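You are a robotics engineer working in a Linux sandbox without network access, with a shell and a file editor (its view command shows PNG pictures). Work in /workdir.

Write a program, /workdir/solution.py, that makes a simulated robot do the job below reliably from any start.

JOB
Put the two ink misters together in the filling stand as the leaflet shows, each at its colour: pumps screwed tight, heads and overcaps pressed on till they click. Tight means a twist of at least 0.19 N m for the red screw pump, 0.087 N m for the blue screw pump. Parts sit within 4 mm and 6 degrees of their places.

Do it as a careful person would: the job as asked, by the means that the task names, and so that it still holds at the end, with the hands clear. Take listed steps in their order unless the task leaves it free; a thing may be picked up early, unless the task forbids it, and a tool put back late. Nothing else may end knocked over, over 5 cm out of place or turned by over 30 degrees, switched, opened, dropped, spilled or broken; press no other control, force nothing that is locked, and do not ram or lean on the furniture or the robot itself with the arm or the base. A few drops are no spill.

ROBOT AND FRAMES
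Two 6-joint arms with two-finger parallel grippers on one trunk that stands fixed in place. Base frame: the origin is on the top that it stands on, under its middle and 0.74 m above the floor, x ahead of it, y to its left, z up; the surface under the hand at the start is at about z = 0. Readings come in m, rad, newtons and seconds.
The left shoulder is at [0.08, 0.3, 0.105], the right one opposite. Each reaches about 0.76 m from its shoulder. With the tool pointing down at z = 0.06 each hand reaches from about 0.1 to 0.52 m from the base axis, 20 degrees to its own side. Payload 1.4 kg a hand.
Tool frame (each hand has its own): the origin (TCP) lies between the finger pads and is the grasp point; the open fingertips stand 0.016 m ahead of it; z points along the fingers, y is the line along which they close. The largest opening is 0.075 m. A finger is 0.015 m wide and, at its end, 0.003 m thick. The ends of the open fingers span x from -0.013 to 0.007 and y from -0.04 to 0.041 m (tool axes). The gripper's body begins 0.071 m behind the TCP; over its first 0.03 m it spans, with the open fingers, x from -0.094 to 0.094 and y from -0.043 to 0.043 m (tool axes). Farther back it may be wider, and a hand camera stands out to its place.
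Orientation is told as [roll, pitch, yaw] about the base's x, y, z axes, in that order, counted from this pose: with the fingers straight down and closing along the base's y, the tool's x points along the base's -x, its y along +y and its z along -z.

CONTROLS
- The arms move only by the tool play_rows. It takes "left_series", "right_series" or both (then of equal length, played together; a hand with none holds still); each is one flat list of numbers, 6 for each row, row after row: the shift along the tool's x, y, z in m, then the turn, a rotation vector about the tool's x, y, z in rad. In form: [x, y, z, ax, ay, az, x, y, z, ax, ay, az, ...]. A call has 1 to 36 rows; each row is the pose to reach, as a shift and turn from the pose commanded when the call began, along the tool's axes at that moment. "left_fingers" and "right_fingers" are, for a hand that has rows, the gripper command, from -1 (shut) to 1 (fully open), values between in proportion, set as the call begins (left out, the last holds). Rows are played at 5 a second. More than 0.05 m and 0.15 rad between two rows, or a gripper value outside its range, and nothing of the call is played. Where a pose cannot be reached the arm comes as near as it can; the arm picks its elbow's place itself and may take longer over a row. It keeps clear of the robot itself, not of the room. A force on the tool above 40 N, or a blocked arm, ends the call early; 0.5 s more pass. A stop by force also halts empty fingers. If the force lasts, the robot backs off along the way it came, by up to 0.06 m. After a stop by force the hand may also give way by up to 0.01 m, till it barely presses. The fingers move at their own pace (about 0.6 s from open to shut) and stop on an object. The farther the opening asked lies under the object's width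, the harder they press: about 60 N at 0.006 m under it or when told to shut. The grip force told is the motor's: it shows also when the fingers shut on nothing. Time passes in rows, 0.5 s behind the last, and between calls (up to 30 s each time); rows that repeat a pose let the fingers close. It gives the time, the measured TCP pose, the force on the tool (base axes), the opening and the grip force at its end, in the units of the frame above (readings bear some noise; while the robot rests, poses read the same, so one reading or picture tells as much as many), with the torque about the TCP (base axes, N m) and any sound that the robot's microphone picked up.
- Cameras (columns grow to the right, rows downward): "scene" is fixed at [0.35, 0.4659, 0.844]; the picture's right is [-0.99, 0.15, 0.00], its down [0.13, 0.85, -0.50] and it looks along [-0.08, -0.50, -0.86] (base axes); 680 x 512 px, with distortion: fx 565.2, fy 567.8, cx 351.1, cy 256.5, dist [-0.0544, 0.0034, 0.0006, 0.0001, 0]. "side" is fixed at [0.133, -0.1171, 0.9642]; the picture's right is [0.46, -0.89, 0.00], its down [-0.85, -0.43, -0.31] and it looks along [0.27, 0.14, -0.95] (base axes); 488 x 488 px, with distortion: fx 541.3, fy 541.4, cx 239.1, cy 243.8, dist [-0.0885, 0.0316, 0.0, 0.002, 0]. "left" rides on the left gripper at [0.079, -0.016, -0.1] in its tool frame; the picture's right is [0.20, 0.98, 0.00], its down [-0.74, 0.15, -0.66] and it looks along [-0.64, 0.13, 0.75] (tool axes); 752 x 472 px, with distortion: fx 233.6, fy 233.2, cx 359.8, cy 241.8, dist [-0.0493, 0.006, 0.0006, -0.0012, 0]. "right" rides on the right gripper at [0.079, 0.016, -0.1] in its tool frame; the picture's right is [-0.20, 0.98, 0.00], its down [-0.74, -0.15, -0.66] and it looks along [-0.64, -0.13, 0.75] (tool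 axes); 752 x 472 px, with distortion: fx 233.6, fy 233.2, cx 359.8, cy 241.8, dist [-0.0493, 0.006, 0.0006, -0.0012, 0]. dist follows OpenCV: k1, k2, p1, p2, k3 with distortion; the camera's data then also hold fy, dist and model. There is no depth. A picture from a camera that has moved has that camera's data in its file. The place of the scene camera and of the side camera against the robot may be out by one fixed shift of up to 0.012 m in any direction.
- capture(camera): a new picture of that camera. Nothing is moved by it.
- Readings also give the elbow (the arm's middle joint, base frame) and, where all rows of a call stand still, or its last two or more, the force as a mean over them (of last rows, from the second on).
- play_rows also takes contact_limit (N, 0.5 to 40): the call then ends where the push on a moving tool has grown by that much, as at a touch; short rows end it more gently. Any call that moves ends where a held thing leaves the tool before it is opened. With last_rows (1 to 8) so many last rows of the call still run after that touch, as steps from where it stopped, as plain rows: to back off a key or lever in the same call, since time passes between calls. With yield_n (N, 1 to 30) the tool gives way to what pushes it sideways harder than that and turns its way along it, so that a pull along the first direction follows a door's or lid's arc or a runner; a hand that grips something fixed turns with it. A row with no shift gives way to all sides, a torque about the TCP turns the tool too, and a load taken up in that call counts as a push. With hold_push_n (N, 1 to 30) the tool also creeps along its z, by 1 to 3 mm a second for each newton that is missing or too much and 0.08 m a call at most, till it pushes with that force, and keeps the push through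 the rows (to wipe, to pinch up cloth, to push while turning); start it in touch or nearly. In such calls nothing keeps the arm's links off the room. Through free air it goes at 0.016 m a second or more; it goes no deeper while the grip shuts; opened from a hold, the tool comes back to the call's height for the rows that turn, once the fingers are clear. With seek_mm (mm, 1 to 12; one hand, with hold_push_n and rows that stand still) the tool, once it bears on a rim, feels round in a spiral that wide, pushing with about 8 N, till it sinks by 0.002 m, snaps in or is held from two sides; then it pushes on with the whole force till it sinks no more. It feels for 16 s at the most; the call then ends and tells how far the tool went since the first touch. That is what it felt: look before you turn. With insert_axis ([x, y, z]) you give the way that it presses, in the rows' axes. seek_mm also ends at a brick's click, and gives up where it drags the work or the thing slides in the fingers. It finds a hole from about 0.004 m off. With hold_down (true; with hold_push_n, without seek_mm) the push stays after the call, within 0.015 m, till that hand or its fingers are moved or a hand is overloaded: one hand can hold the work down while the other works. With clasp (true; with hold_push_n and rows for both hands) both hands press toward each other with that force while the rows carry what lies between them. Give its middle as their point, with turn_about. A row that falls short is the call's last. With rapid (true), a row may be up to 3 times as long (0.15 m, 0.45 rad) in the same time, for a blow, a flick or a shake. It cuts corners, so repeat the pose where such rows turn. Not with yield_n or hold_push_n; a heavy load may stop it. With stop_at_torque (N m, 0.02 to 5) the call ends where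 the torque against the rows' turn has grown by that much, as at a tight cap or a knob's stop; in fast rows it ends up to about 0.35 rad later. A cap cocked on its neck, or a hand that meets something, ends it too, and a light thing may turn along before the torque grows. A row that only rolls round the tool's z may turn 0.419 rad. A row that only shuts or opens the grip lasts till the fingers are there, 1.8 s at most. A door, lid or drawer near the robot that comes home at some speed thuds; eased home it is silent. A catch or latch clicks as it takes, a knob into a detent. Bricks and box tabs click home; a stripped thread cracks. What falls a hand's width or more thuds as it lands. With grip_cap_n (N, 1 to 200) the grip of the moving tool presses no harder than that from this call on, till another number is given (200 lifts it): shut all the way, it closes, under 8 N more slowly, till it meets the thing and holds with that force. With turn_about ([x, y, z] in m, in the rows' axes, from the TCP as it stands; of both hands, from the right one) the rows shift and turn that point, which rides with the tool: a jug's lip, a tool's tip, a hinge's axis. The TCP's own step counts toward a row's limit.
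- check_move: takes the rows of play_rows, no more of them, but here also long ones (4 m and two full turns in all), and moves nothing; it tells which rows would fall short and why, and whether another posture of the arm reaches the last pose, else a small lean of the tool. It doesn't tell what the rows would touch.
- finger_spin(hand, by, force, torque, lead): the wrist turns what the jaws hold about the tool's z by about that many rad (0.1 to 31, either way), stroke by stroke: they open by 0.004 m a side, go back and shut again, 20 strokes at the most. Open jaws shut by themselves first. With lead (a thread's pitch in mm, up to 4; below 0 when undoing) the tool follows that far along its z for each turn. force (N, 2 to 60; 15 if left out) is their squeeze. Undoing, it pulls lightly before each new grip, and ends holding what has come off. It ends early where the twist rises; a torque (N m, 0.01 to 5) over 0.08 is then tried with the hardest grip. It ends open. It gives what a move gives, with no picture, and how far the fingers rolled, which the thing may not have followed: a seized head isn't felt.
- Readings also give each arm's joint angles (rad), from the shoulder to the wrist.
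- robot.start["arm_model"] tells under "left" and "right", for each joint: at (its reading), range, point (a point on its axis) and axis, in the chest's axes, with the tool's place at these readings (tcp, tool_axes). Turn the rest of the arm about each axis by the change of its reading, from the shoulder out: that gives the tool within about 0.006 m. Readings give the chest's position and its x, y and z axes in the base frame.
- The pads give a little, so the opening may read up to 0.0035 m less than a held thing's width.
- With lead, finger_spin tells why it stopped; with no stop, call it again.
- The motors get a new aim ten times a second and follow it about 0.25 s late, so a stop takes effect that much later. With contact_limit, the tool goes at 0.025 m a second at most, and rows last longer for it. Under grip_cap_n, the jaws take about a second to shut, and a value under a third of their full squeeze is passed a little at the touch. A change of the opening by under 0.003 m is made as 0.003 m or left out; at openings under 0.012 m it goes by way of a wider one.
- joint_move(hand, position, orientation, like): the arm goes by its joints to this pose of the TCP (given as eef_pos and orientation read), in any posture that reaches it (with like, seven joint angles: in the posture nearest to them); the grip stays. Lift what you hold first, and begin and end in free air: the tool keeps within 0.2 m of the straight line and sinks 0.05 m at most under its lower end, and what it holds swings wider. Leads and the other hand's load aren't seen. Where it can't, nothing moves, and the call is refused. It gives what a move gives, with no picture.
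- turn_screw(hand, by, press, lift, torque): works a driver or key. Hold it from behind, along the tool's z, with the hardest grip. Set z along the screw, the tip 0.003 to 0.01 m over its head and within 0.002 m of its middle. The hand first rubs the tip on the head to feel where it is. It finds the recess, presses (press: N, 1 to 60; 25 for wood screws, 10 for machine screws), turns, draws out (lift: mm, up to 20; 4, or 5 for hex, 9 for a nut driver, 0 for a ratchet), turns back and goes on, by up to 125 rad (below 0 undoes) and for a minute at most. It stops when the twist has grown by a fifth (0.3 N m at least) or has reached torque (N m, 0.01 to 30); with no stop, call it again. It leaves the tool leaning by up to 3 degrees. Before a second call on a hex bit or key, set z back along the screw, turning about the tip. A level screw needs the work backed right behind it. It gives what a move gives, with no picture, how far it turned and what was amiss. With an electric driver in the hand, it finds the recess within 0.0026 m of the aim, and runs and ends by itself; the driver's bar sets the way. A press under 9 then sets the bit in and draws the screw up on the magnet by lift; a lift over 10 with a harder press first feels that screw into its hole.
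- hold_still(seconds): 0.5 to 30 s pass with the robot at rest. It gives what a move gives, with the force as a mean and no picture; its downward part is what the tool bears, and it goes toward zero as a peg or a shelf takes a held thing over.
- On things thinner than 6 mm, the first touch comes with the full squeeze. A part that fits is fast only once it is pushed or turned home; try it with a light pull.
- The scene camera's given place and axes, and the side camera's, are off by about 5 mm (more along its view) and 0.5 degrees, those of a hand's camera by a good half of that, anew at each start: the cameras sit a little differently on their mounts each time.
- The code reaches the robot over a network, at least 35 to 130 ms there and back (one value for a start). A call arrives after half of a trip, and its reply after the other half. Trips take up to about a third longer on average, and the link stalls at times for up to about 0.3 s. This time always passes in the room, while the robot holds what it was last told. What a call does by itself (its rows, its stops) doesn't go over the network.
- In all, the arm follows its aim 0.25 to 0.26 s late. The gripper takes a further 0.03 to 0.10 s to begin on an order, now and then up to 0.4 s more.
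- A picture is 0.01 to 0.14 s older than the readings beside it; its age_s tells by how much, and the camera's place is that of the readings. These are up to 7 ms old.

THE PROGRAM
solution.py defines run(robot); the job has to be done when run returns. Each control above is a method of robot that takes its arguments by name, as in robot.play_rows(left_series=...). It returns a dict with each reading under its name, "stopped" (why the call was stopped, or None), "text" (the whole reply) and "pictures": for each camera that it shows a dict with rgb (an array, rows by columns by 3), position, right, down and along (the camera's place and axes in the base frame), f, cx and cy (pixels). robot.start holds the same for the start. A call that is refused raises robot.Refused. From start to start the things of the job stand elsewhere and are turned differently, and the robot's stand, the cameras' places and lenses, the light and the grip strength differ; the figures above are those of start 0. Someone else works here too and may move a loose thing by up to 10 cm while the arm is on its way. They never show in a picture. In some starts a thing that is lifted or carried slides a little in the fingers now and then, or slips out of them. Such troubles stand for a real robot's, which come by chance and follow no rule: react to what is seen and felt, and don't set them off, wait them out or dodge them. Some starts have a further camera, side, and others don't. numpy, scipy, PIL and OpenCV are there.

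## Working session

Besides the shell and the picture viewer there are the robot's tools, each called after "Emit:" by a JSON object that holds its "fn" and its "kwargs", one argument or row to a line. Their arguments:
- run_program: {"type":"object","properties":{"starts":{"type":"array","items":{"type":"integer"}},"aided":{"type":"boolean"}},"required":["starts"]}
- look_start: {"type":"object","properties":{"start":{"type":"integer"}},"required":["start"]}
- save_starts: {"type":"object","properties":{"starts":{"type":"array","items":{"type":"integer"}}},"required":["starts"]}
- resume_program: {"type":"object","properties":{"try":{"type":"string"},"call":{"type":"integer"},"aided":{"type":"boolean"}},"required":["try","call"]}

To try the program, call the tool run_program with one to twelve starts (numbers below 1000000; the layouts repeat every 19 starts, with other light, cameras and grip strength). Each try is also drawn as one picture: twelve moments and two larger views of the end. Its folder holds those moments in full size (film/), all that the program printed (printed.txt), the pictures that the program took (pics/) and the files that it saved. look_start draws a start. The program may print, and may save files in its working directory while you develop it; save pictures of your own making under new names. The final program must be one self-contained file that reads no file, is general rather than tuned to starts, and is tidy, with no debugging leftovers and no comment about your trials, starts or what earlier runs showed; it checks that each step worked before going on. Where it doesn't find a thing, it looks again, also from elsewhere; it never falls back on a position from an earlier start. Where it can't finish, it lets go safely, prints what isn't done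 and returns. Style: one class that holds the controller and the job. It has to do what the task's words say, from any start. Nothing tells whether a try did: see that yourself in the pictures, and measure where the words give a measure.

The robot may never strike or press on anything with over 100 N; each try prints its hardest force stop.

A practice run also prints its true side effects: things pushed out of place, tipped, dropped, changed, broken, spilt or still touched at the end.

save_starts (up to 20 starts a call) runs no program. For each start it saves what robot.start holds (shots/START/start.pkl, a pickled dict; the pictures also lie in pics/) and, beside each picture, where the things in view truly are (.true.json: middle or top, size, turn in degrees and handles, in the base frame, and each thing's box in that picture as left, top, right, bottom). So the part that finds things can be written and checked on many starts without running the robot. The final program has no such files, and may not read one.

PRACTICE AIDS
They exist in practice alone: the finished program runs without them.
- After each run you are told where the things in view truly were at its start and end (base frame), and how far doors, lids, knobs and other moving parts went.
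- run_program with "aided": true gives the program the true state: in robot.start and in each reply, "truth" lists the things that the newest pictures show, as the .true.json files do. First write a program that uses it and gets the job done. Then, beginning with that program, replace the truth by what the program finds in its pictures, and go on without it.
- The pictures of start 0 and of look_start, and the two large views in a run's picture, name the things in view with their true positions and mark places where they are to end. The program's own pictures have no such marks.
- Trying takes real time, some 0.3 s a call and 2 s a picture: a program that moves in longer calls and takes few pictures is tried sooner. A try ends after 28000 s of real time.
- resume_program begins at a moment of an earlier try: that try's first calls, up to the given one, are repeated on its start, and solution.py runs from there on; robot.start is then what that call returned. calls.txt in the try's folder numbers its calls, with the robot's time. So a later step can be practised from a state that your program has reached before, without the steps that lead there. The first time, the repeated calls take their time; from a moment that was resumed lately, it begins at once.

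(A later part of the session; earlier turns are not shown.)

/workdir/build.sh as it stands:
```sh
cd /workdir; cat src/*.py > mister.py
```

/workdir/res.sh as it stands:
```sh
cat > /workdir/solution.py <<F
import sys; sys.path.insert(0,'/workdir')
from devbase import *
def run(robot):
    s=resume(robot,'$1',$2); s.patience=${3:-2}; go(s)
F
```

```bash
cd /workdir && sh build.sh && sh res.sh 054_start33 613 6 && cat src/10_head.py src/45_planning.py
```

```text
"""Puts the two ink misters together in the filling stand."""
from contextlib import suppress
from itertools import product
from types import SimpleNamespace as Record

import cv2
import numpy as np
from scipy.spatial import ConvexHull

HANDS = ("left", "right")
JOINTS = [0, 1, 3, 4, 5, 6]
UP = np.array([0.0, 0.0, 1.0])
DOWN = np.diag([-1.0, 1.0, -1.0])
MAT_Z = 0.008
GRID = 0.02

# The parts in the leaflet's order: their size, where and how hard they are gripped (height on the part, depth in the
# fingers), how far they are lifted, and the height of their foot when they are home.
PARTS = {
    "bottle": Record(width=0.034, length=0.086, height=0.058, depth=0.004, force=20, lift=0.055, seat=0.012),
    "pump": Record(width=0.027, length=0.030, height=0.0115, depth=0.009, force=18, lift=0.085, seat=0.089),
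    "head": Record(width=0.014, length=0.013, height=0.0075, depth=0.0125, force=30, lift=0.03, seat=0.114),
    "cap": Record(width=0.0255, length=0.031, height=0.017, depth=0.008, force=12, lift=0.045, seat=0.104),
}
SMALL = ("head", "cap")
# The open ends of the small parts: radii inside the hollow and on its rim (shares of the width), and how dark it is.
HOLLOWS = {"head": ((0.03, 0.08), 0.33, 0.42), "cap": ((0.1, 0.22, 0.33), 0.45, 0.32)}
# Where each colour belongs in the stand and hangs in the rack, and the heights of their tops and of a mister's rims.
HOLES = {"red": np.array([-0.045, 0.008, 0.004]), "blue": np.array([0.045, 0.008, 0.004])}
HOOKS = {"red": np.array([-0.033, 0, 0]), "blue": np.array([0.033, 0, 0])}
STAND_Z, RACK_Z, NECK_Z, STEP_Z, STEM_Z, HEAD_Z = 0.038, 0.082, 0.098, 0.111, 0.119, 0.127
# What has to clear a rim on the way in: the height on the part, the rim's height, how closely it is aimed, how deep it
# is led, with what push, and how far below the rim it is then.
ENTRIES = {"bottle": [(0, STAND_Z, 0.0006, 0.008, 0, 0.003)],
           "pump": [(-0.063, NECK_Z, 0.0015, 0.009, 0, 0.002), (0, NECK_Z, 0.0006, 0.005, 7, 0.0017)],
           "head": [(0, STEM_Z, 0.0004, 0.008, 0, 0.0017)],
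           "cap": [(0, HEAD_Z, 0.0012, 0.007, 0, 0.002), (0, STEP_Z, 0.0006, 0.008, 0, 0.0017)]}
# Screwing: how high a pump stands on its thread at first, where the fingertips hold it, and the twists (N m).
THREAD, GRIP_Z = 0.006, 0.105
TIGHT, WRIST_FRICTION = {"red": 0.19, "blue": 0.087}, 0.11

# The joints: stiffness (N m / rad), friction as the lag that it causes, and a shaking that frees them of it (rad).
STIFFNESS = np.array([80.0, 80.0, 80.0, 10.0, 10.0, 10.0])
FRICTION = np.array([0.006, 0.014, 0.017, 0.015, 0.015, 0.013])
SHAKE = (np.linspace(1, 0.15, 26) * (-1) ** np.arange(26))[:, None] * [0.022, 0.05, -0.054, 0.05, 0.048, 0.044]
LINK_MASSES = (1.24, 0.85, 0.46, 0.35, 0.6)
WRIST = np.array([-0.044, 0.0, -0.165])

# Errors of an arm: base shift and turn, joint zeros, sag, backlash, gear ratio, camera shift and turn.
ERROR_MEAN = np.r_[0, 0, -0.002, 0, -0.012, 0, np.zeros(6), 0, 0.001, 0.0006, 0.0055, 0.004, 0,
                   -0.003, -0.0008, -0.0005, -0.0004, -0.0018, -0.0012, np.zeros(12)]
ERROR_SPREAD = np.r_[0.02, 0.02, 0.005, 0.005, 0.008, 0.3, 0.006, 0.006, 0.006, 0.03, 0.03, 0.03,
                     1e-5, 0.0005, 0.0005, 0.002, 0.002, 1e-5, [0.0006] * 6, [0.004] * 6,
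                     [0.003] * 3, [0.005] * 3]
# The left hand's poses for views of the board: x, y, z, heading, lean and the lean's heading. It parks in the last.
SURVEY = ((0.28, 0.32, 0.165, -0.3, 0.05, 0), (0.25, 0.3, 0.17, 0.6, 0.1, 0), (0.22, 0.27, 0.17, -0.7, 0.1, -0.3),
          (0.22, 0.17, 0.165, -0.3, 0.05, -0.5), (0.3, 0.16, 0.175, -1.2, 0.25, -0.9),
          (0.38, 0.22, 0.165, -1.5, 0.2, 0.3), (0.36, 0.3, 0.17, -0.8, 0.3, -0.6), (0.26, 0.36, 0.165, -0.6, 0.05, 0))
# The covariance of what the calibration doesn't explain of a camera's pose.
POSE_NOISE = np.diag([0.0005, 0.0005, 0.0003, 0.0012, 0.001, 0.0015]) ** 2


# ---------------------------------------------------------------- geometry

def unit(v):
    v = np.asarray(v, float)
    return v / np.maximum(np.linalg.norm(v, axis=-1, keepdims=True), 1e-12)


def turn(w):
    """Rotation matrices of rotation vectors."""
    w = np.asarray(w, float)
    angle = np.linalg.norm(w, axis=-1)[..., None, None]
    k = np.cross(np.eye(3), unit(w)[..., None, :])
    return np.eye(3) + np.sin(angle) * k + (1 - np.cos(angle)) * (k @ k)


def turn_of(r):
    """Rotation vectors of rotation matrices."""
    v = np.stack([r[..., 2, 1] - r[..., 1, 2], r[..., 0, 2] - r[..., 2, 0], r[..., 1, 0] - r[..., 0, 1]], -1) / 2
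    angle = np.arctan2(np.linalg.norm(v, axis=-1), (np.trace(r, axis1=-2, axis2=-1) - 1) / 2)
    return unit(v) * angle[..., None]


def inverse(r):
    return np.swapaxes(r, -1, -2)


def apply(r, v):
    return (r @ np.asarray(v, float)[..., None])[..., 0]


def about(axis, angle):
    return turn(np.asarray(angle, float)[..., None] * np.eye(3)[axis])


def nearest_rotation(m):
    u, _, vt = np.linalg.svd(m)
    return u @ vt


def righting(axis):
    """The least turn that sets an axis upright."""
    return turn(unit(np.cross(axis, UP)) * np.arccos(np.clip(axis[2], -1, 1)))


def wrap(x, period):
    return (x + period / 2) % period - period / 2


# ---------------------------------------------------------------- arms

def make_arm(start, hand):
    model = start["arm_model"][hand]
    chest, axes = np.array(start["chest position"]), nearest_rotation(np.array(start["chest axes"]).T)
    return Record(at=np.array(model["at"])[JOINTS], limits=np.array(model["range"])[JOINTS],
                  points=np.array(model["point"])[JOINTS] @ axes.T + chest,
                  axes=unit(np.array(model["axis"])[JOINTS] @ axes.T),
                  tcp=axes @ model["tcp"] + chest, tool=axes @ nearest_rotation(np.array(model["tool_axes"]).T),
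                  errors=ERROR_MEAN.copy(), spread=np.diag(ERROR_SPREAD ** 2), shots=[])


def chain(arm, q):
    """The tool's place and axes, and a point and the direction of every joint's axis."""
    steps = turn(arm.axes * (q - arm.at)[..., None])
    r, t = np.eye(3), np.zeros(np.shape(q)[:-1] + (3,))
    points, axes = [], []
    for i in range(6):
        points.append(apply(r, arm.points[i]) + t)
        r = r @ steps[..., i, :, :]
        axes.append(apply(r, arm.axes[i]))
        t = points[-1] - apply(r, arm.points[i])
    return apply(r, arm.tcp) + t, r @ arm.tool, np.stack(points, -2), np.stack(axes, -2)


def jacobian(p, points, axes):
    return inverse(np.concatenate([np.cross(axes, p[..., None, :] - points), axes], -1))


def gravity_torques(arm, q):
    _, r, points, axes = chain(arm, q)
    centres = [(points[..., i, :] + points[..., i + 1, :]) / 2 for i in range(1, 5)]
    centres.append(points[..., 5, :] + 0.04 * r[..., 2])
    torques = np.zeros(np.shape(q))
    for k, (centre, mass) in enumerate(zip(centres, LINK_MASSES)):
        moments = np.cross(centre[..., None, :] - points, -9.81 * mass * UP)
        torques[..., :k + 2] += (moments * axes).sum(-1)[..., :k + 2]
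    return torques


def true_chain(arm, q, play=0.0):
    """Like chain, with the arm's calibrated errors; play tells which side of its backlash a joint is on."""
    e = arm.errors
    p, r, points, axes = chain(arm, q + e[6:12] + e[12:18] * gravity_torques(arm, q) + e[18:24] * play
                               + e[24:30] * (q - arm.at))
    tilt = turn(e[3:6])
    return p @ tilt.T + e[:3], tilt @ r, points @ tilt.T + e[:3], axes @ tilt.T


def solve_joints(arm, p, r, q=None, model=true_chain, rounds=12):
    """Joint angles for tool poses, and how far (rad) they stay inside their limits; below 0 is out of reach."""
    p = np.asarray(p, float)
    shape = np.broadcast_shapes(p.shape[:-1], r.shape[:-2])
    if q is None:
        q = np.broadcast_to(arm.at, shape + (6,)).copy()
        wrist = p + apply(r, WRIST) - arm.points[0]
        rest = arm.points[4] - arm.points[0]
        swing = np.arctan2(wrist[..., 1], wrist[..., 0]) - np.arctan2(rest[1], rest[0])
        spin = inverse(about(2, swing) @ arm.tool) @ r
        q[..., 0] += swing * arm.axes[0, 2]
        q[..., 5] += (np.arctan2(spin[..., 1, 0] - spin[..., 0, 1], spin[..., 0, 0] + spin[..., 1, 1])
                      * (arm.axes[5] @ arm.tool[:, 2]))
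    weights = np.array([1, 1, 1, 0.2, 0.2, 0.2])
    for _ in range(rounds):
        p1, r1, points, axes = model(arm, q)
        miss = np.concatenate([p - p1, turn_of(r @ inverse(r1))], -1) * weights
        if np.abs(miss).max() < 1e-5:
            break
        j = jacobian(p1, points, axes) * weights[:, None]
        step = apply(inverse(j), np.linalg.solve(j @ inverse(j) + 2e-6 * np.eye(6), miss[..., None])[..., 0])
        q = q + step * np.minimum(1, 0.5 / (np.abs(step).max(-1, keepdims=True) + 1e-12))
    room = np.minimum(q - arm.limits[:, 0], arm.limits[:, 1] - q).min(-1)
    return q, np.where(np.linalg.norm(miss, axis=-1) < 3e-4, room, -1.0)


def hand_pose(heading, lean=0.0, lean_heading=None):
    """Tool axes with the camera looking toward heading and the fingers leaning from straight down."""
    heading = np.asarray(heading, float)
    way = heading if lean_heading is None else np.asarray(lean_heading, float)
    axis = np.stack([np.sin(way), -np.cos(way), 0 * way], -1)
    return turn(axis * np.asarray(lean, float)[..., None]) @ about(2, heading) @ DOWN


# ---------------------------------------------------------------- grips and free space

def surface(pieces, spacing):
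    """Points spread over the pieces' corners, edges and faces."""
    clouds = []
    for piece in pieces:
        n = int(2 * piece.radius / spacing) + 1
        weights = np.array(sorted(((i, j, n - i - j) for i in range(n + 1) for j in range(n + 1 - i)), key=min)) / n
        points = np.einsum("wk,tkc->wtc", weights, piece.points[ConvexHull(piece.points).simplices]).reshape(-1, 3)
        clouds += [piece.points, points[np.unique(np.round(points / spacing), axis=0, return_index=True)[1]]]
    return np.vstack(clouds)


FINGER_CLOUD = np.vstack([surface(SHAPES["finger"][:1], 0.006), surface(SHAPES["finger"][1:], 0.02)])
HAND_CLOUD = surface(SHAPES["hand"], 0.022)
SPINS = about(2, np.radians(np.arange(0, 360, 10)))
FINGERTIP, CORNER = np.array([0.004, 0.0, 0.016]), np.array([0.007, 0.0, 0.016])


def margins(arm, q, opening, things, load):
    """The free space (m) round an arm in each posture, less an allowance that grows away from the fingertips."""
    p, r, joints, _ = true_chain(arm, q)
    finger = FINGER_CLOUD + np.reshape(opening, (-1, 1, 1)) * [0, 0.5, 0] + np.zeros((len(q), 1, 1))
    rest = np.vstack([HAND_CLOUD, load]) + np.zeros((len(q), 1, 1))
    cloud = np.concatenate([rest, finger, finger * [1, -1, 1]], 1)
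    points = cloud @ inverse(r) + p[:, None]
    gaps = clearance(things, points + 0.0025 * UP) - 0.04 * np.linalg.norm((cloud - FINGERTIP)[..., ::2], axis=-1)
    forearm = joints[:, 2:3] + (joints[:, 3:4] - joints[:, 2:3]) * np.linspace(0.2, 1, 7)[:, None]
    links = clearance(things, np.concatenate([forearm, joints[:, 4:]], 1), 0.08) - 0.045
    upper, body = joints[:, 2:3] - joints[:, 1:2], points[:, :len(HAND_CLOUD)] - joints[:, 1:2]
    nearest = np.clip((body * upper).sum(-1, keepdims=True) / (upper ** 2).sum(-1, keepdims=True), 0, 1) * upper
    return np.concatenate([gaps, links, np.linalg.norm(body - nearest, axis=-1) - 0.045], 1).min(1)


def rate(arm, p, r, opening, lift, things, load=np.zeros((0, 3)), wanted=True):
    """Joint angles for tool poses, and their worth (about 1 at best, below 0.25 useless): room in the joints and
    round the hand, on the way down from lift above."""
    shape = r.shape[:-2]
    p, r = np.broadcast_to(p, shape + (3,)).reshape(-1, 3), r.reshape(-1, 3, 3)
    opening = np.broadcast_to(opening, shape).ravel()
    q, room, space = np.zeros((2, len(p), 6)), np.full(len(p), -1.0), np.full(len(p), 0.03)
    k = np.flatnonzero(np.ravel(wanted) & (r[:, 2, 2] < -0.12) & (np.linalg.norm(p - arm.points[1], axis=1) < 0.75))
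    if len(k):
        q[:, k], rooms = solve_joints(arm, p[k] + np.array([0, lift])[:, None, None] * UP, r[k])
        room[k] = np.where(np.abs(q[0, k] - q[1, k]).max(1) < 1, rooms.min(0), -1)
    for part in (0, 0.25, 0.6, 1) if lift else (0,):
        k = np.flatnonzero((room > 0.05) & (space > 0.002))
        if len(k):
            between = q[0, k] + (q[1, k] - q[0, k]) * part
            space[k] = np.minimum(space[k], margins(arm, between, opening[k], things, load))
    worth = np.minimum(np.minimum(space / 0.008, room / 0.2), 1)
    worth = np.where(worth > 0.25, worth + 0.1 * np.minimum(space / 0.02, 1) + 0.1 * np.minimum(room / 0.6, 1), 0)
    return q[0].reshape(shape + (6,)), worth.reshape(shape)


def grip_styles(kind):
    """Tool poses on a part, in its frame: from the side at every pitch, and for the small parts also by their two ends
    and off the middle of the pads."""
    part = PARTS[kind]
    small = kind in SMALL
    pitches = np.radians(np.arange(-170, 181, 10))
    r = np.concatenate([hand_pose(0 * pitches, pitches), about(0, [-np.pi / 2, np.pi / 2][:2 * small]) @ DOWN])
    by_ends = np.arange(len(r)) >= len(pitches)
    p = np.where(by_ends, part.length / 2, part.height)[:, None] * UP - r[..., 2] * part.depth
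    awkward = np.r_[0.2 * np.abs(pitches - 0.3), [0.2] * 2 * small]
    shifts = (0, -0.003, 0.003) if kind == "head" else (0,)
    return Record(p=np.vstack([p + shift * r[..., 0] for shift in shifts]), r=np.vstack([r] * len(shifts)),
                  width=np.tile(np.where(by_ends, part.length, part.width), len(shifts)),
                  awkward=np.concatenate([awkward + 100 * abs(shift) for shift in shifts]))


def rate_grips(arm, thing, styles, things, limit):
    """For each style of grip, its best turn about the part's axis: worth (up to limit), tool pose and opening."""
    frames = thing.r @ SPINS
    p, r = thing.t + apply(frames, styles.p[:, None]), frames @ styles.r[:, None]
    rows, skew = np.arange(len(p)), np.abs(r[..., 2, 1])
    best = Record(worth=np.zeros(len(p)), p=p[:, 0], r=r[:, 0], opening=styles.width)
    for gap, share in ((0.008, 1.2), (0.004, 0.66)):
        opening, most = styles.width + 2 * gap, np.minimum(limit, share)
        worth = rate(arm, p, r, opening[:, None], PARTS[thing.kind].lift, things,
                     wanted=(skew < 0.37) & (best.worth < most)[:, None])[1] * (1 - 0.5 * skew)
        k = worth.argmax(1)
        found = Record(worth=np.minimum(worth[rows, k], most), p=p[rows, k], r=r[rows, k], opening=opening)
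        better = found.worth > best.worth
        for key, values in vars(found).items():
            values[~better] = vars(best)[key][~better]
        best = found
    return best


def raised(arm, q, z):
    """A posture with the tool lifted to z, leaning outward as far as the wrist needs it."""
    p, r = true_chain(arm, q)[:2]
    if p[2] >= z:
        return q
    outward = unit((p - arm.points[0]) * [1, 1, 0])
    leans = turn(np.cross(outward, UP) * np.arange(0, 1.01, 0.1)[:, None])
    postures, room = solve_joints(arm, np.r_[p[:2], z], leans @ r, np.tile(q, (len(leans), 1)))
    return postures[(room > 0.04).argmax()] if (room > 0.04).any() else None


def spaced(arm, stations, step):
    """Postures along a way through joint stations, the tool at most step (m) and a matching turn apart."""
    blend = np.linspace(0, 1, 11)[1:, None]
    dense = np.vstack([stations[0]] + [a + (b - a) * blend for a, b in zip(stations, stations[1:])])
    p, r = chain(arm, dense)[:2]
    lengths = np.maximum(np.linalg.norm(np.diff(p, axis=0), axis=1) / step,
                         np.linalg.norm(turn_of(r[1:] @ inverse(r[:-1])), axis=1) / min(0.12, 6 * step))
    marks = np.r_[0, np.cumsum(lengths + 1e-9)]
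    wanted = np.linspace(0, marks[-1], int(marks[-1]) + 2)[1:]
    return np.stack([np.interp(wanted, marks, dense[:, i]) for i in range(6)], 1)


def route(arm, start, goal, opening, things, load):
    """Joint stations of a free way, up, across and down, or None."""
    ends = true_chain(arm, np.array([start, goal]))[0]
    at_ends = np.minimum(margins(arm, np.array([start, goal]), opening, things, load), 0.018)
    best, best_spare = None, -0.012
    for detour, z in product((False, True), (0.14, 0.17, 0.2, 0.23, 0.26, 0.3)):
        tops = [raised(arm, q, z) for q in (start, goal)]
        if any(q is None for q in tops):
            continue
        middle = [(tops[0] + tops[1]) / 2 + [0, -0.25, 0, 0, 0, 0]] * detour
        stations = np.array([start, tops[0], *middle, tops[1], goal])
        way = spaced(arm, stations, 0.012)
        away = np.linalg.norm(true_chain(arm, way)[0][:, None] - ends, axis=-1)
        needed = np.minimum((at_ends + 0.1 * away).min(1), 0.018) - 0.002
        spare = (margins(arm, way, opening, things, load) - needed).min()
        if spare > best_spare and ((way > arm.limits[:, 0]) & (way < arm.limits[:, 1])).all():
            best, best_spare = stations, spare
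        if best_spare >= 0:
            break
    return best
```

```bash
cd /workdir && sed -n 1,470p src/50_control.py
```

```text
class Misters:
    """The controller of the two arms and the job that it does. A step that goes wrong raises RuntimeError."""

    def __init__(self, robot):
        self.robot = robot
        self.now = dict(robot.start)
        self.arms = {hand: make_arm(robot.start, hand) for hand in HANDS}
        for hand, arm in self.arms.items():
            arm.command, arm.adrift, arm.parked, arm.low = self.joints(hand), True, False, 0.0
            arm.play, arm.droop, arm.lag = np.zeros(6), np.zeros(6), FRICTION.copy()
            side = 1 if hand == "left" else -1
            poses = [([x, side * y, z], hand_pose(side * heading, lean, side * way))
                     for x, y, z, heading, lean, way in SURVEY]
            arm.survey = [solve_joints(arm, p, r, model=chain)[0] for p, r in poses]
        self.room = [make_thing("table", None, np.zeros(3))]
        self.things = {key: make_thing(*key) for key in [("stand", None), *product(PARTS, HOLES)]}
        self.views, self.pictures, self.sweeps = [], 0, 0
        self.current, self.choice, self.held = None, None, None

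    # ------------------------------------------------------------ readings

    def call(self, name, **arguments):
        try:
            reply = getattr(self.robot, name)(**arguments)
        except self.robot.Refused as refusal:
            raise RuntimeError(f"{name} was refused: {refusal}") from None
        self.now.update(reply)
        if self.current and any(sound in str(reply.get("heard")) for sound in ("snap", "click")):
            self.current.clicked = True
        return reply

    def read_pose(self, hand):
        roll, pitch, yaw = self.now[hand + "_orientation"]
        return np.array(self.now[hand + "_eef_pos"]), about(2, yaw) @ about(1, pitch) @ about(0, roll) @ DOWN

    def joints(self, hand):
        coarse = np.array(self.now[hand + "_joint angles"])[JOINTS]
        return (coarse + solve_joints(self.arms[hand], *self.read_pose(hand), coarse, chain, 2)[0]) / 2

    def pose(self, hand):
        return true_chain(self.arms[hand], self.joints(hand), self.arms[hand].play)[:2]

    def opening(self, hand):
        return self.now[hand + "_opening"]

    # ------------------------------------------------------------ motion

    def play(self, hand, postures, **options):
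        """Plays joint commands as rows, with further rows between those that lie too far apart."""
        arm = self.arms[hand]
        postures = np.clip(np.vstack([arm.command, postures]), arm.limits[:, 0] + 0.004, arm.limits[:, 1] - 0.004)
        p, r = chain(arm, postures)[:2]
        sizes = np.maximum(np.linalg.norm(np.diff(p, axis=0), axis=1) / 0.046,
                           np.linalg.norm(turn_of(r[1:] @ inverse(r[:-1])), axis=1) / 0.143)
        rows = np.vstack([np.linspace(a, b, int(size) + 2)[1:] for a, b, size in zip(postures, postures[1:], sizes)])
        arm.parked = False
        for first in range(0, len(rows), 36):
            (p0, r0), (p, r) = chain(arm, arm.command)[:2], chain(arm, rows[first:first + 36])[:2]
            series = np.c_[(p - p0) @ r0, turn_of(r0.T @ r)].ravel().tolist()
            stopped = self.call("play_rows", **{hand + "_series": series}, **options)["stopped"]
            arm.command = self.joints(hand) if stopped else rows[first:first + 36][-1]
            arm.play = np.tanh((arm.command - arm.droop - self.joints(hand)) / 0.004)
            if stopped:
                arm.adrift = True
                raise RuntimeError(f"the {hand} arm was stopped: {stopped}")

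    def grip(self, hand, opening, force=200):
        fingers = {hand + "_fingers": float(np.clip(opening / 0.0375 - 1, -1, 1))}
        self.play(hand, [self.arms[hand].command] * (4 if opening else 7), grip_cap_n=force, **fingers)

    def anchor(self, hand):
        """Rows count from the pose commanded last; a joint move in free air makes that pose known."""
        arm = self.arms[hand]
        command = solve_joints(arm, *self.read_pose(hand), self.joints(hand), chain)[0]
        self.call("joint_move", hand=hand, position=list(self.now[hand + "_eef_pos"]),
                  orientation=list(self.now[hand + "_orientation"]))
        arm.command, arm.adrift, arm.droop = command, False, np.zeros(6)

    def glide(self, hand, p, r, free=True):
        """A slow straight move that leads every joint by its friction, and in free air learns that friction."""
        arm, start = self.arms[hand], self.joints(hand)
        p0, r0 = true_chain(arm, start)[:2]
        twist = turn_of(r @ r0.T)
        parts = np.linspace(0, 1, 3 + int(np.linalg.norm(p - p0) / 0.007 + np.linalg.norm(twist) / 0.06))[:, None]
        way, room = solve_joints(arm, p0 + (p - p0) * parts, turn(twist * parts) @ r0, start + 0 * parts)
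        way = np.vstack([start, way[1:][np.cumprod(room[1:] > -0.05) > 0]])
        if len(way) > 1:
            signs = np.tanh(np.diff(way, axis=0) * len(way) / 0.003)
            leads = np.maximum(arm.lag, free * signs[0] * (arm.command - arm.droop - start))
            rows = way[1:] + leads * signs + arm.droop
            self.play(hand, np.vstack([rows, rows[-1]]))
            steady = free * (np.abs(way[-1] - start) > 0.012) * (np.abs(signs.mean(0)) > 0.9)
            lag = np.clip((rows[-1] - arm.droop - self.joints(hand)) * signs[-1], 0.003, 0.03)
            arm.lag += 0.5 * steady * (lag - arm.lag)

    def shift(self, hand, rise, free=True):
        p, r = self.pose(hand)
        self.glide(hand, p + rise * UP, r, free)

    def place(self, hand, goal, tolerance=0.001):
        """Brings the joints to a posture closely: shakes off their friction and makes up for the arm's droop."""
        arm = self.arms[hand]
        p, r = true_chain(arm, goal)[:2]
        if np.linalg.norm(p - self.pose(hand)[0]) > 0.005:
            self.glide(hand, p, r)
        for _ in range(3):
            centre = goal + arm.droop
            self.play(hand, np.vstack([centre, centre + SHAKE, centre]))
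            arm.play = np.zeros(6)
            arm.droop = np.clip(arm.droop + 0.7 * (goal - self.joints(hand)), -0.025, 0.025)
            if np.linalg.norm(p - self.pose(hand)[0]) < tolerance:
                break

    def swing(self, hand, point, depth):
        """Lowers a point of the tool by the shoulder alone, so that the other joints stay exactly where they are."""
        arm, q = self.arms[hand], self.joints(hand)
        p, r, points, axes = true_chain(arm, q)
        angle = -depth / jacobian(p + r @ point, points, axes)[2, 1]
        goal = arm.command.copy()
        goal[1] = q[1] + arm.droop[1] + np.sign(angle) * arm.lag[1] + angle
        self.play(hand, np.linspace(arm.command, goal, 3 + int(abs(goal[1] - arm.command[1]) / 0.006))[1:])

    def bearing(self, hand, q, force):
        """The commands with which the fingertips push down with a force in these postures."""
        arm = self.arms[hand]
        p, r, points, axes = true_chain(arm, q)
        torques = -force * jacobian(p + apply(r, FINGERTIP), points, axes)[..., 2, :]
        return q + arm.droop + torques / STIFFNESS + FRICTION * [0, 1, 1, 0, 0, 0] * bool(force)

    def push(self, hand, q, force):
        command = self.bearing(hand, q, force)
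        self.play(hand, np.vstack([spaced(self.arms[hand], [self.arms[hand].command, command], 0.008), command]))

    def withdraw(self, hand):
        """Goes straight up from where the hand has been working low."""
        arm = self.arms[hand]
        height, arm.low = arm.low - self.pose(hand)[0][2], 0.0
        if height > 0.003:
            self.shift(hand, height, free=False)

    def way(self, hand, goal):
        arm = self.arms[hand]
        return route(arm, self.joints(hand), goal, self.opening(hand), self.obstacles(hand), self.load(hand))

    def best_reached(self, options, rise=0.0):
        """Of options, each with a merit, a hand and a tool pose, the best that a free way leads over, or None."""
        for option in sorted(options, key=lambda option: -option.merit)[:24]:
            option.q, room = solve_joints(self.arms[option.hand], option.p + rise * UP, option.r)
            if room >= 0 and self.way(option.hand, option.q) is not None:
                return option
        return None

    def travel(self, hand, goal):
        """Takes a hand to a posture over a free way, the other one parked."""
        for other, arm in self.arms.items():
            if other != hand and not arm.parked:
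                self.park(other)
        self.fly(hand, goal)

    def fly(self, hand, goal):
        arm = self.arms[hand]
        self.withdraw(hand)
        if arm.adrift:
            self.anchor(hand)
        stations = self.way(hand, goal)
        if stations is None:
            raise RuntimeError(f"the {hand} arm has no free way")
        stations = [arm.command, *(stations[1:] + arm.droop)]
        self.play(hand, np.vstack([np.vstack([spaced(arm, [a, b], 0.03), b]) for a, b in zip(stations, stations[1:])
                                   if a is stations[0] or np.abs(a - b).max() > 1e-3]))

    def park(self, hand):
        self.fly(hand, self.arms[hand].survey[-1])
        self.arms[hand].parked = True

    # ------------------------------------------------------------ the scene

    def resting(self, *but):
        """The room and the things whose places are known."""
        but += (self.held.thing,) if self.held else ()
        return self.room + [thing for thing in self.things.values()
                            if thing.t is not None and not any(thing is other for other in but)]

    def obstacles(self, hand, *but):
        other = self.arms[HANDS[hand == "left"]]
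        return self.resting(*but) + gripper_things(*true_chain(other, other.survey[-1])[:2], 0.075)

    def load(self, hand):
        if not self.held or self.held.hand != hand:
            return np.zeros((0, 3))
        return surface(self.held.thing.pieces, 0.012) @ self.held.r.T + self.held.t

    def base_of(self, part):
        return self.things[("stand", None) if part.kind == "bottle" else ("bottle", part.colour)]

    def on_axis(self, part, z):
        """The point at a height on the axis of the part's place."""
        base = self.base_of(part)
        foot = base.t + base.r @ HOLES[part.colour] if part.kind == "bottle" else base.t
        return foot + base.r[:, 2] * (z - foot[2])

    def home(self, part):
        """The part where it is to be let go of."""
        return moved(part, self.on_axis(part, PARTS[part.kind].seat + THREAD * (part.kind == "pump")), np.eye(3))

    def at_home(self, part):
        highest = self.home(part).t[2] + (0.0045 if part.kind == "cap" else 0.0035)
        return (np.linalg.norm(part.t - self.on_axis(part, part.t[2])) < 0.003 and part.r[2, 2] > 0.996
                and PARTS[part.kind].seat - 0.003 < part.t[2] < highest)

    # ------------------------------------------------------------ seeing

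    def look(self, hand, free=True):
        """A picture from a hand, its camera placed by the arm's calibration and by the board's grid."""
        arm = self.arms[hand]
        free = free and not (self.held and self.held.thing.kind == "bottle")
        view = make_view(self.call("capture", camera=hand)["pictures"][hand])
        p, r = self.read_pose(hand)
        shot = Record(q=self.joints(hand), play=arm.play, mount_t=(view.t - p) @ r, mount_r=r.T @ view.r)
        view.t, view.r, j = camera_pose(arm, shot)
        information = gauge(view, j @ arm.spread @ j.T + POSE_NOISE * (4 if free else 16))
        if information is not None and free:
            shot.t, shot.r, shot.information = view.t, view.r, information
            arm.shots.append(shot)
            calibrate(arm)
        self.pictures += 1
        view.hand, view.shot, view.number, view.opening = hand, shot, self.pictures, self.opening(hand)
        view.slack = 2.0 if information is None else 0.5
        mount(view, arm)
        self.views = self.views[-39:] + [view]
        if information is not None and view.t[2] > 0.14:
            self.review(view)
        return view

    def around(self, thing, view):
        """What else may hide the thing in a view."""
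        holds_other = self.held and self.held.thing is not thing and self.held.hand == view.hand
        return self.resting(thing) + ([carried(self.held, *view.tool)] if holds_other else [])

    def review(self, view):
        """Notes the things that a view shows not to be where they were."""
        for thing in self.resting():
            if thing.kind in RESTS and thing.missed is None and not thing.seated:
                fit = fit_thing(thing, [view], self.around(thing, view), resting_doubt(thing, 0.003), (6, 3))
                if fit.expected > 30 and fit.support < 0.25:
                    thing.missed = view.number

    def follow(self, thing, view):
        """Updates a resting thing's place from one view. In the fingers' shade a part of its outline has to do."""
        others = self.around(thing, view)
        fit = near = fit_thing(thing, [view], others, resting_doubt(thing, 0.001))
        if near.expected < 12:
            return
        if near.support < 0.65:
            fit = favoured(near, fit_thing(thing, [view], others, resting_doubt(thing), (14, 8, 5, 3, 2)))
        if fit.support > 0.58:
            thing.t, thing.r, thing.missed = fit.t, fit.r, None
        elif near.support < 0.4 or np.linalg.norm(near.t - thing.t) > 0.002:
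            thing.missed = thing.missed or view.number
            raise RuntimeError(f"the {name_of(thing)} isn't seen where it was")

    def confirm(self, part, view, planned, others_too=True):
        """Makes sure that a plan still holds."""
        self.follow(part, view)
        if np.linalg.norm(part.t - planned) > 0.004 or others_too and any(thing.missed for thing in self.resting()):
            raise RuntimeError("things have moved")

    def look_at(self, point, way=None):
        """A view of a point from a direction, or else from one that the latest views haven't had."""
        r = hand_pose(np.arange(24) * np.pi / 12, np.array([[0.0], [0.3], [0.6]])) + np.zeros((4, 1, 1, 1, 1))
        p = point - r[..., 0] * 0.025 - r[..., 2] * np.array([0.05, 0.09, 0.13, 0.16])[:, None, None, None]
        p, r = p[p[..., 2] > 0.135], r[p[..., 2] > 0.135]
        sights = p + r @ [0.079, 0, -0.1] - point
        far, sights = np.linalg.norm(sights, axis=1), unit(sights)
        if way is None:
            earlier = unit([view.t - point for view in self.views[-4:]])
            merit = np.minimum(np.arccos(np.clip(sights @ earlier.T, -1, 1)).min(1), 0.7)
        else:
            merit = 2 * sights @ way
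        merit += (cast(self.resting(), point + 0.003 * UP, sights).depths > far) - 2 * far
        options = []
        for hand in [self.held.hand] if self.held else HANDS:
            arm = self.arms[hand]
            worth = rate(arm, p, r, self.opening(hand), 0, self.obstacles(hand), self.load(hand))[1]
            options += [Record(merit=worth[k] + merit[k] - 0.15 * arm.parked, hand=hand, p=p[k], r=r[k])
                        for k in np.flatnonzero(worth > 0.7)]
        best = self.best_reached(options)
        if not best:
            raise RuntimeError("no camera can be brought to look")
        self.travel(best.hand, best.q)
        return self.look(best.hand)

    def sweep(self):
        """Views of the whole board, with the cameras turned differently from one time to the next."""
        roll, self.sweeps = np.eye(6)[5] * (0, 0.5, -0.5, 0.25, -0.25)[self.sweeps % 5], self.sweeps + 1
        for hand in [self.held.hand] if self.held else HANDS:
            arm = self.arms[hand]
            for q in arm.survey:
                self.travel(hand, np.clip(q + roll, arm.limits[:, 0] + 0.02, arm.limits[:, 1] - 0.02))
                self.look(hand)

    def link_arms(self):
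        """Each arm counts the grid's cells from its own readings; the stand as both see it makes the counts agree."""
        known = self.room + [make_thing("board", None, find_board(self.views))]
        sides = [[view for view in self.views if view.hand == hand] for hand in HANDS]
        stand = best_fit(fit for views in sides for fit in search(make_thing("stand"), views, known))
        if not stand:
            return False
        shifted = [moved(stand, stand.t + GRID * np.r_[cells, 0], stand.r) for cells in product(range(-3, 4), repeat=2)]
        stands = [best_fit(fit_thing(guess, views, known, resting_doubt(guess, 0.002), (3, 2)) for guess in shifted)
                  for views in sides]
        if min(stand.support for stand in stands) < 0.6:
            return False
        arm, shift = self.arms["right"], np.round((stands[0].t - stands[1].t) / GRID) * GRID
        arm.errors[:3] += shift
        for record in arm.shots + [view for view in self.views if view.hand == "right"]:
            record.t = record.t + shift
        for view in self.views:
            mount(view, self.arms[view.hand])
        self.room += [make_thing("board", None, find_board(self.views))]
        self.room += [make_thing("base", None, (arm.points[0] + arm.errors[:3]) * [1, 1, 0])
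                      for arm in self.arms.values()]
        return True

    def possible(self, fit, known):
        """No part lies inside another thing, or lower on its mister than its seat."""
        if fit.kind not in PARTS:
            return True
        if np.linalg.norm(fit.t - self.on_axis(fit, fit.t[2])) < 0.006:
            return fit.t[2] > PARTS[fit.kind].seat - 0.003
        centres = np.array([piece.centre for piece in fit.pieces if piece.edged])
        return clearance(known, centres @ fit.r.T + fit.t).min() > 0

    def candidate(self, thing):
        """The best place for a missed thing in the views since then: loose, or on its mister."""
        views = [view for view in self.views if view.number >= thing.missed]
        known = [other for other in self.resting(thing) if other.missed is None]
        fits = search(thing, views, known)
        if thing.seated:
            fits += [fit_thing(self.home(thing), views[-6:], known, resting_doubt(thing), WIDE)]
        if thing is self.current:
            home, doubt = self.home(thing), np.diag([0.001, 0.001, 0.003, 0.01, 0.01, 0.01]) ** 2
            fits += [fit_thing(moved(home, home.t + rise * UP, home.r), views[-6:], known, doubt, WIDE)
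                     for rise in (-0.005, 0, 0.005, 0.012, 0.022)]
        fits = sorted((fit for fit in fits if self.possible(fit, known)), key=lambda fit: -fit.support)
        if fits and fits[0].support < 0.75:
            freer = (leaning(fit, views, known) for fit in fits[:4])
            return favoured(fits[0], best_fit(fit for fit in freer if self.possible(fit, known)) or fits[0])
        return best_fit(fits)

    def find(self, thing):
        """Finds a missed thing again: in the latest views, then from other sides, then all over the board."""
        for attempt in range(12):
            fit = self.candidate(thing)
            if fit and fit.support > 0.64 and fit.sightings > 1:
                break
            likely = fit if fit and fit.support > (0.5 if attempt else 0.64) else thing
            if attempt % 4 == 3 or likely.t is None:
                thing.missed = self.pictures + 1
                self.sweep()
            else:
                self.look_at(middle_of(likely))
        else:
            raise RuntimeError(f"the {name_of(thing)} isn't found")
        thing.facing = thing.kind not in SMALL or thing.facing and np.linalg.norm(fit.t - thing.t) < 0.004
        thing.t, thing.r, thing.since, thing.missed = fit.t, fit.r, thing.missed, None
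        if thing.seated:
            self.follow(self.base_of(thing), self.views[-1])
            thing.seated = self.at_home(thing)
        if thing.kind == "pump":
            self.place_rack()
        for other in self.things.values():
            if other.seated and thing.kind == "stand":
                other.t = self.home(other).t

    def place_rack(self):
        """The rack stands under the pumps that hang in it."""
        hanging = [pump for pump in self.resting() if pump.kind == "pump" and pump.missed is None
                   and abs(pump.t[2] - RACK_Z) < 0.002 and pump.r[2, 2] > 0.99]
        if len(hanging) == 2:
            x, y, _ = hanging[1].t - hanging[0].t
            self.things.setdefault(("rack", None), make_thing("rack", None, np.zeros(3))).r = about(2, np.arctan2(y, x))
        rack = self.things.get(("rack", None))
        if rack and hanging:
            rack.t = np.mean([pump.t - rack.r @ HOOKS[pump.colour] for pump in hanging], 0) * [1, 1, 0] + MAT_Z * UP

    def refresh(self):
        for thing in list(self.things.values()):
            if thing.missed is not None and not (self.held and self.held.thing is thing):
                self.find(thing)

    def tell_ends(self, part):
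        """Makes the open end of a cap or head its foot, looking at its ends if the views so far don't tell."""
        length = PARTS[part.kind].length
        for attempt in range(4):
            evidence = hollowness(part, [view for view in self.views if view.number >= part.since], self.resting(part))
            if abs(evidence) > 0.8 or attempt == 3:
                break
            axis = part.r[:, 2] * (np.sign(part.r[2, 2]) if abs(part.r[2, 2]) > 0.7 else (-1) ** attempt)
            self.follow(part, self.look_at(middle_of(part) + axis * (length / 2 + 0.002), unit(axis + 0.5 * UP)))
        if evidence < 0:
            part.t, part.r = part.t + part.r[:, 2] * length, part.r @ DOWN
        part.facing = True

    # ------------------------------------------------------------ picking and putting

    def open_spots(self, part):
        """An open spot of the board for each hand."""
        spots = self.room[1].t + list(product(np.arange(-0.11, 0.11, 0.02), np.arange(-0.34, 0.35, 0.02), [0.03]))
        openness = clearance(self.resting(part)[len(self.room):], spots, 0.07)
        return [spots[(openness - 0.15 * np.linalg.norm(spots[:, :2] - handy, axis=1)).argmax()]
                for handy in ((0.3, 0.16), (0.3, -0.16))]

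    def grips(self, hand, posed, part, styles, limit=9.0):
        return rate_grips(self.arms[hand], posed, styles, self.obstacles(hand, part), limit)

    def detours(self, part):
        """Poses to let go of the part in, each with the worth of the best grip that takes it on from there to its
        place. A head or cap that is upside down is let go of aslant, so that it falls on its side."""
        styles, spots, inverted, found = grip_styles(part.kind), self.open_spots(part), part.r[2, 2] < -0.5, []
        homes = {hand: self.grips(hand, self.home(part), part, styles).worth for hand in HANDS}
        rests = RESTS[part.kind][1:] if inverted or part.kind == "pump" else RESTS[part.kind]
        for spot, (tilt, _, _) in product(spots, rests):
            for spin in about(2, np.arange(12 if tilt else 1) * np.pi / 6):
                rest = laid(part, spot, spin @ about(1, tilt))
                onward = max((self.grips(hand, rest, part, styles, homes[hand]).worth - styles.awkward).max()
                             for hand in HANDS)
                found += [(laid(part, spot, spin @ about(1, tilt + slant)), max(onward, 0.05) - 0.2 * slant)
                          for slant in ((0, 0.25, 0.5) if inverted else (0,))]
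        return found + [(laid(part, spot, part.r), -0.5) for spot in spots]

    def choose_grip(self, part):
        """A grip that also suits the part's place, or else a rest on the way. Grips that gave trouble count less."""
        styles = grip_styles(part.kind)
        picks = {hand: self.grips(hand, part, part, styles) for hand in HANDS}

        def options(posed, cost):
            for hand, pick in picks.items():
                worth = self.grips(hand, posed, part, styles, pick.worth).worth
                for k in np.flatnonzero(worth):
                    yield Record(merit=worth[k] - styles.awkward[k] - cost - 0.25 * part.tried.count((hand, k)),
                                 hand=hand, style=k, p=pick.p[k], r=pick.r[k], opening=pick.opening[k],
                                 width=styles.width[k])

        found = list(options(self.home(part), 0))
        if all(option.merit < 0.2 for option in found) and any(pick.worth.any() for pick in picks.values()):
            found += [option for rest, onward in self.detours(part) for option in options(rest, 0.9 - min(onward, 0.6))]
        distinct = {(option.hand, option.style): option for option in sorted(found, key=lambda option: option.merit)}
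        return self.best_reached(distinct.values(), PARTS[part.kind].lift)

    def choose_nudge(self, part):
        """A free way to push a part toward the open: the hand, the tool's pose behind the part, and its shift."""
        middle, things = middle_of(part), self.resting(part)[len(self.room):]
        cloud = surface([piece for piece in part.pieces if piece.edged], 0.008) @ part.r.T + part.t + 0.002 * UP
        ways = about(2, np.arange(24) * np.pi / 12)[:, 0]
        gaps = clearance(things, cloud + ways[:, None, None] * np.linspace(0, 0.04, 5)[:, None, None]).min(-1)
        ends = middle + 0.04 * ways
        merit = clearance(things, ends, 0.07) - [0.01 * part.tried.count(k) for k in range(len(ways))]
        merit -= 0.5 * np.linalg.norm(ends[:, None] - self.open_spots(part), axis=2).min(1)
        r = hand_pose(np.arange(12)[:, None, None] * np.pi / 6, np.array([[0.15], [0.45], [0.75]]),
                      np.arange(8) * np.pi / 4).reshape(-1, 3, 3)
        for k in sorted(np.flatnonzero(gaps.min(1) > min(gaps[0, 0], 0.0015) - 0.0005), key=lambda k: -merit[k]):
            tips = middle - ways[k] * (((middle - cloud) @ ways[k]).max() + 0.012)
            p, options = np.r_[tips[:2], lowest(part) + 0.006] - r[..., 2] * FINGERTIP[2], []
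            for hand, arm in self.arms.items():
                first, worth = rate(arm, p, r, 0, 0.04, self.obstacles(hand))
                for reach in (0.025, 0.05):
                    q, then = rate(arm, p + reach * ways[k], r, 0, 0.04, self.obstacles(hand, part), wanted=worth > 0)
                    worth = np.minimum(worth, then) * (np.abs(q - first).max(1) < 0.8)
                options.append((worth.max(), hand, worth.argmax()))
```

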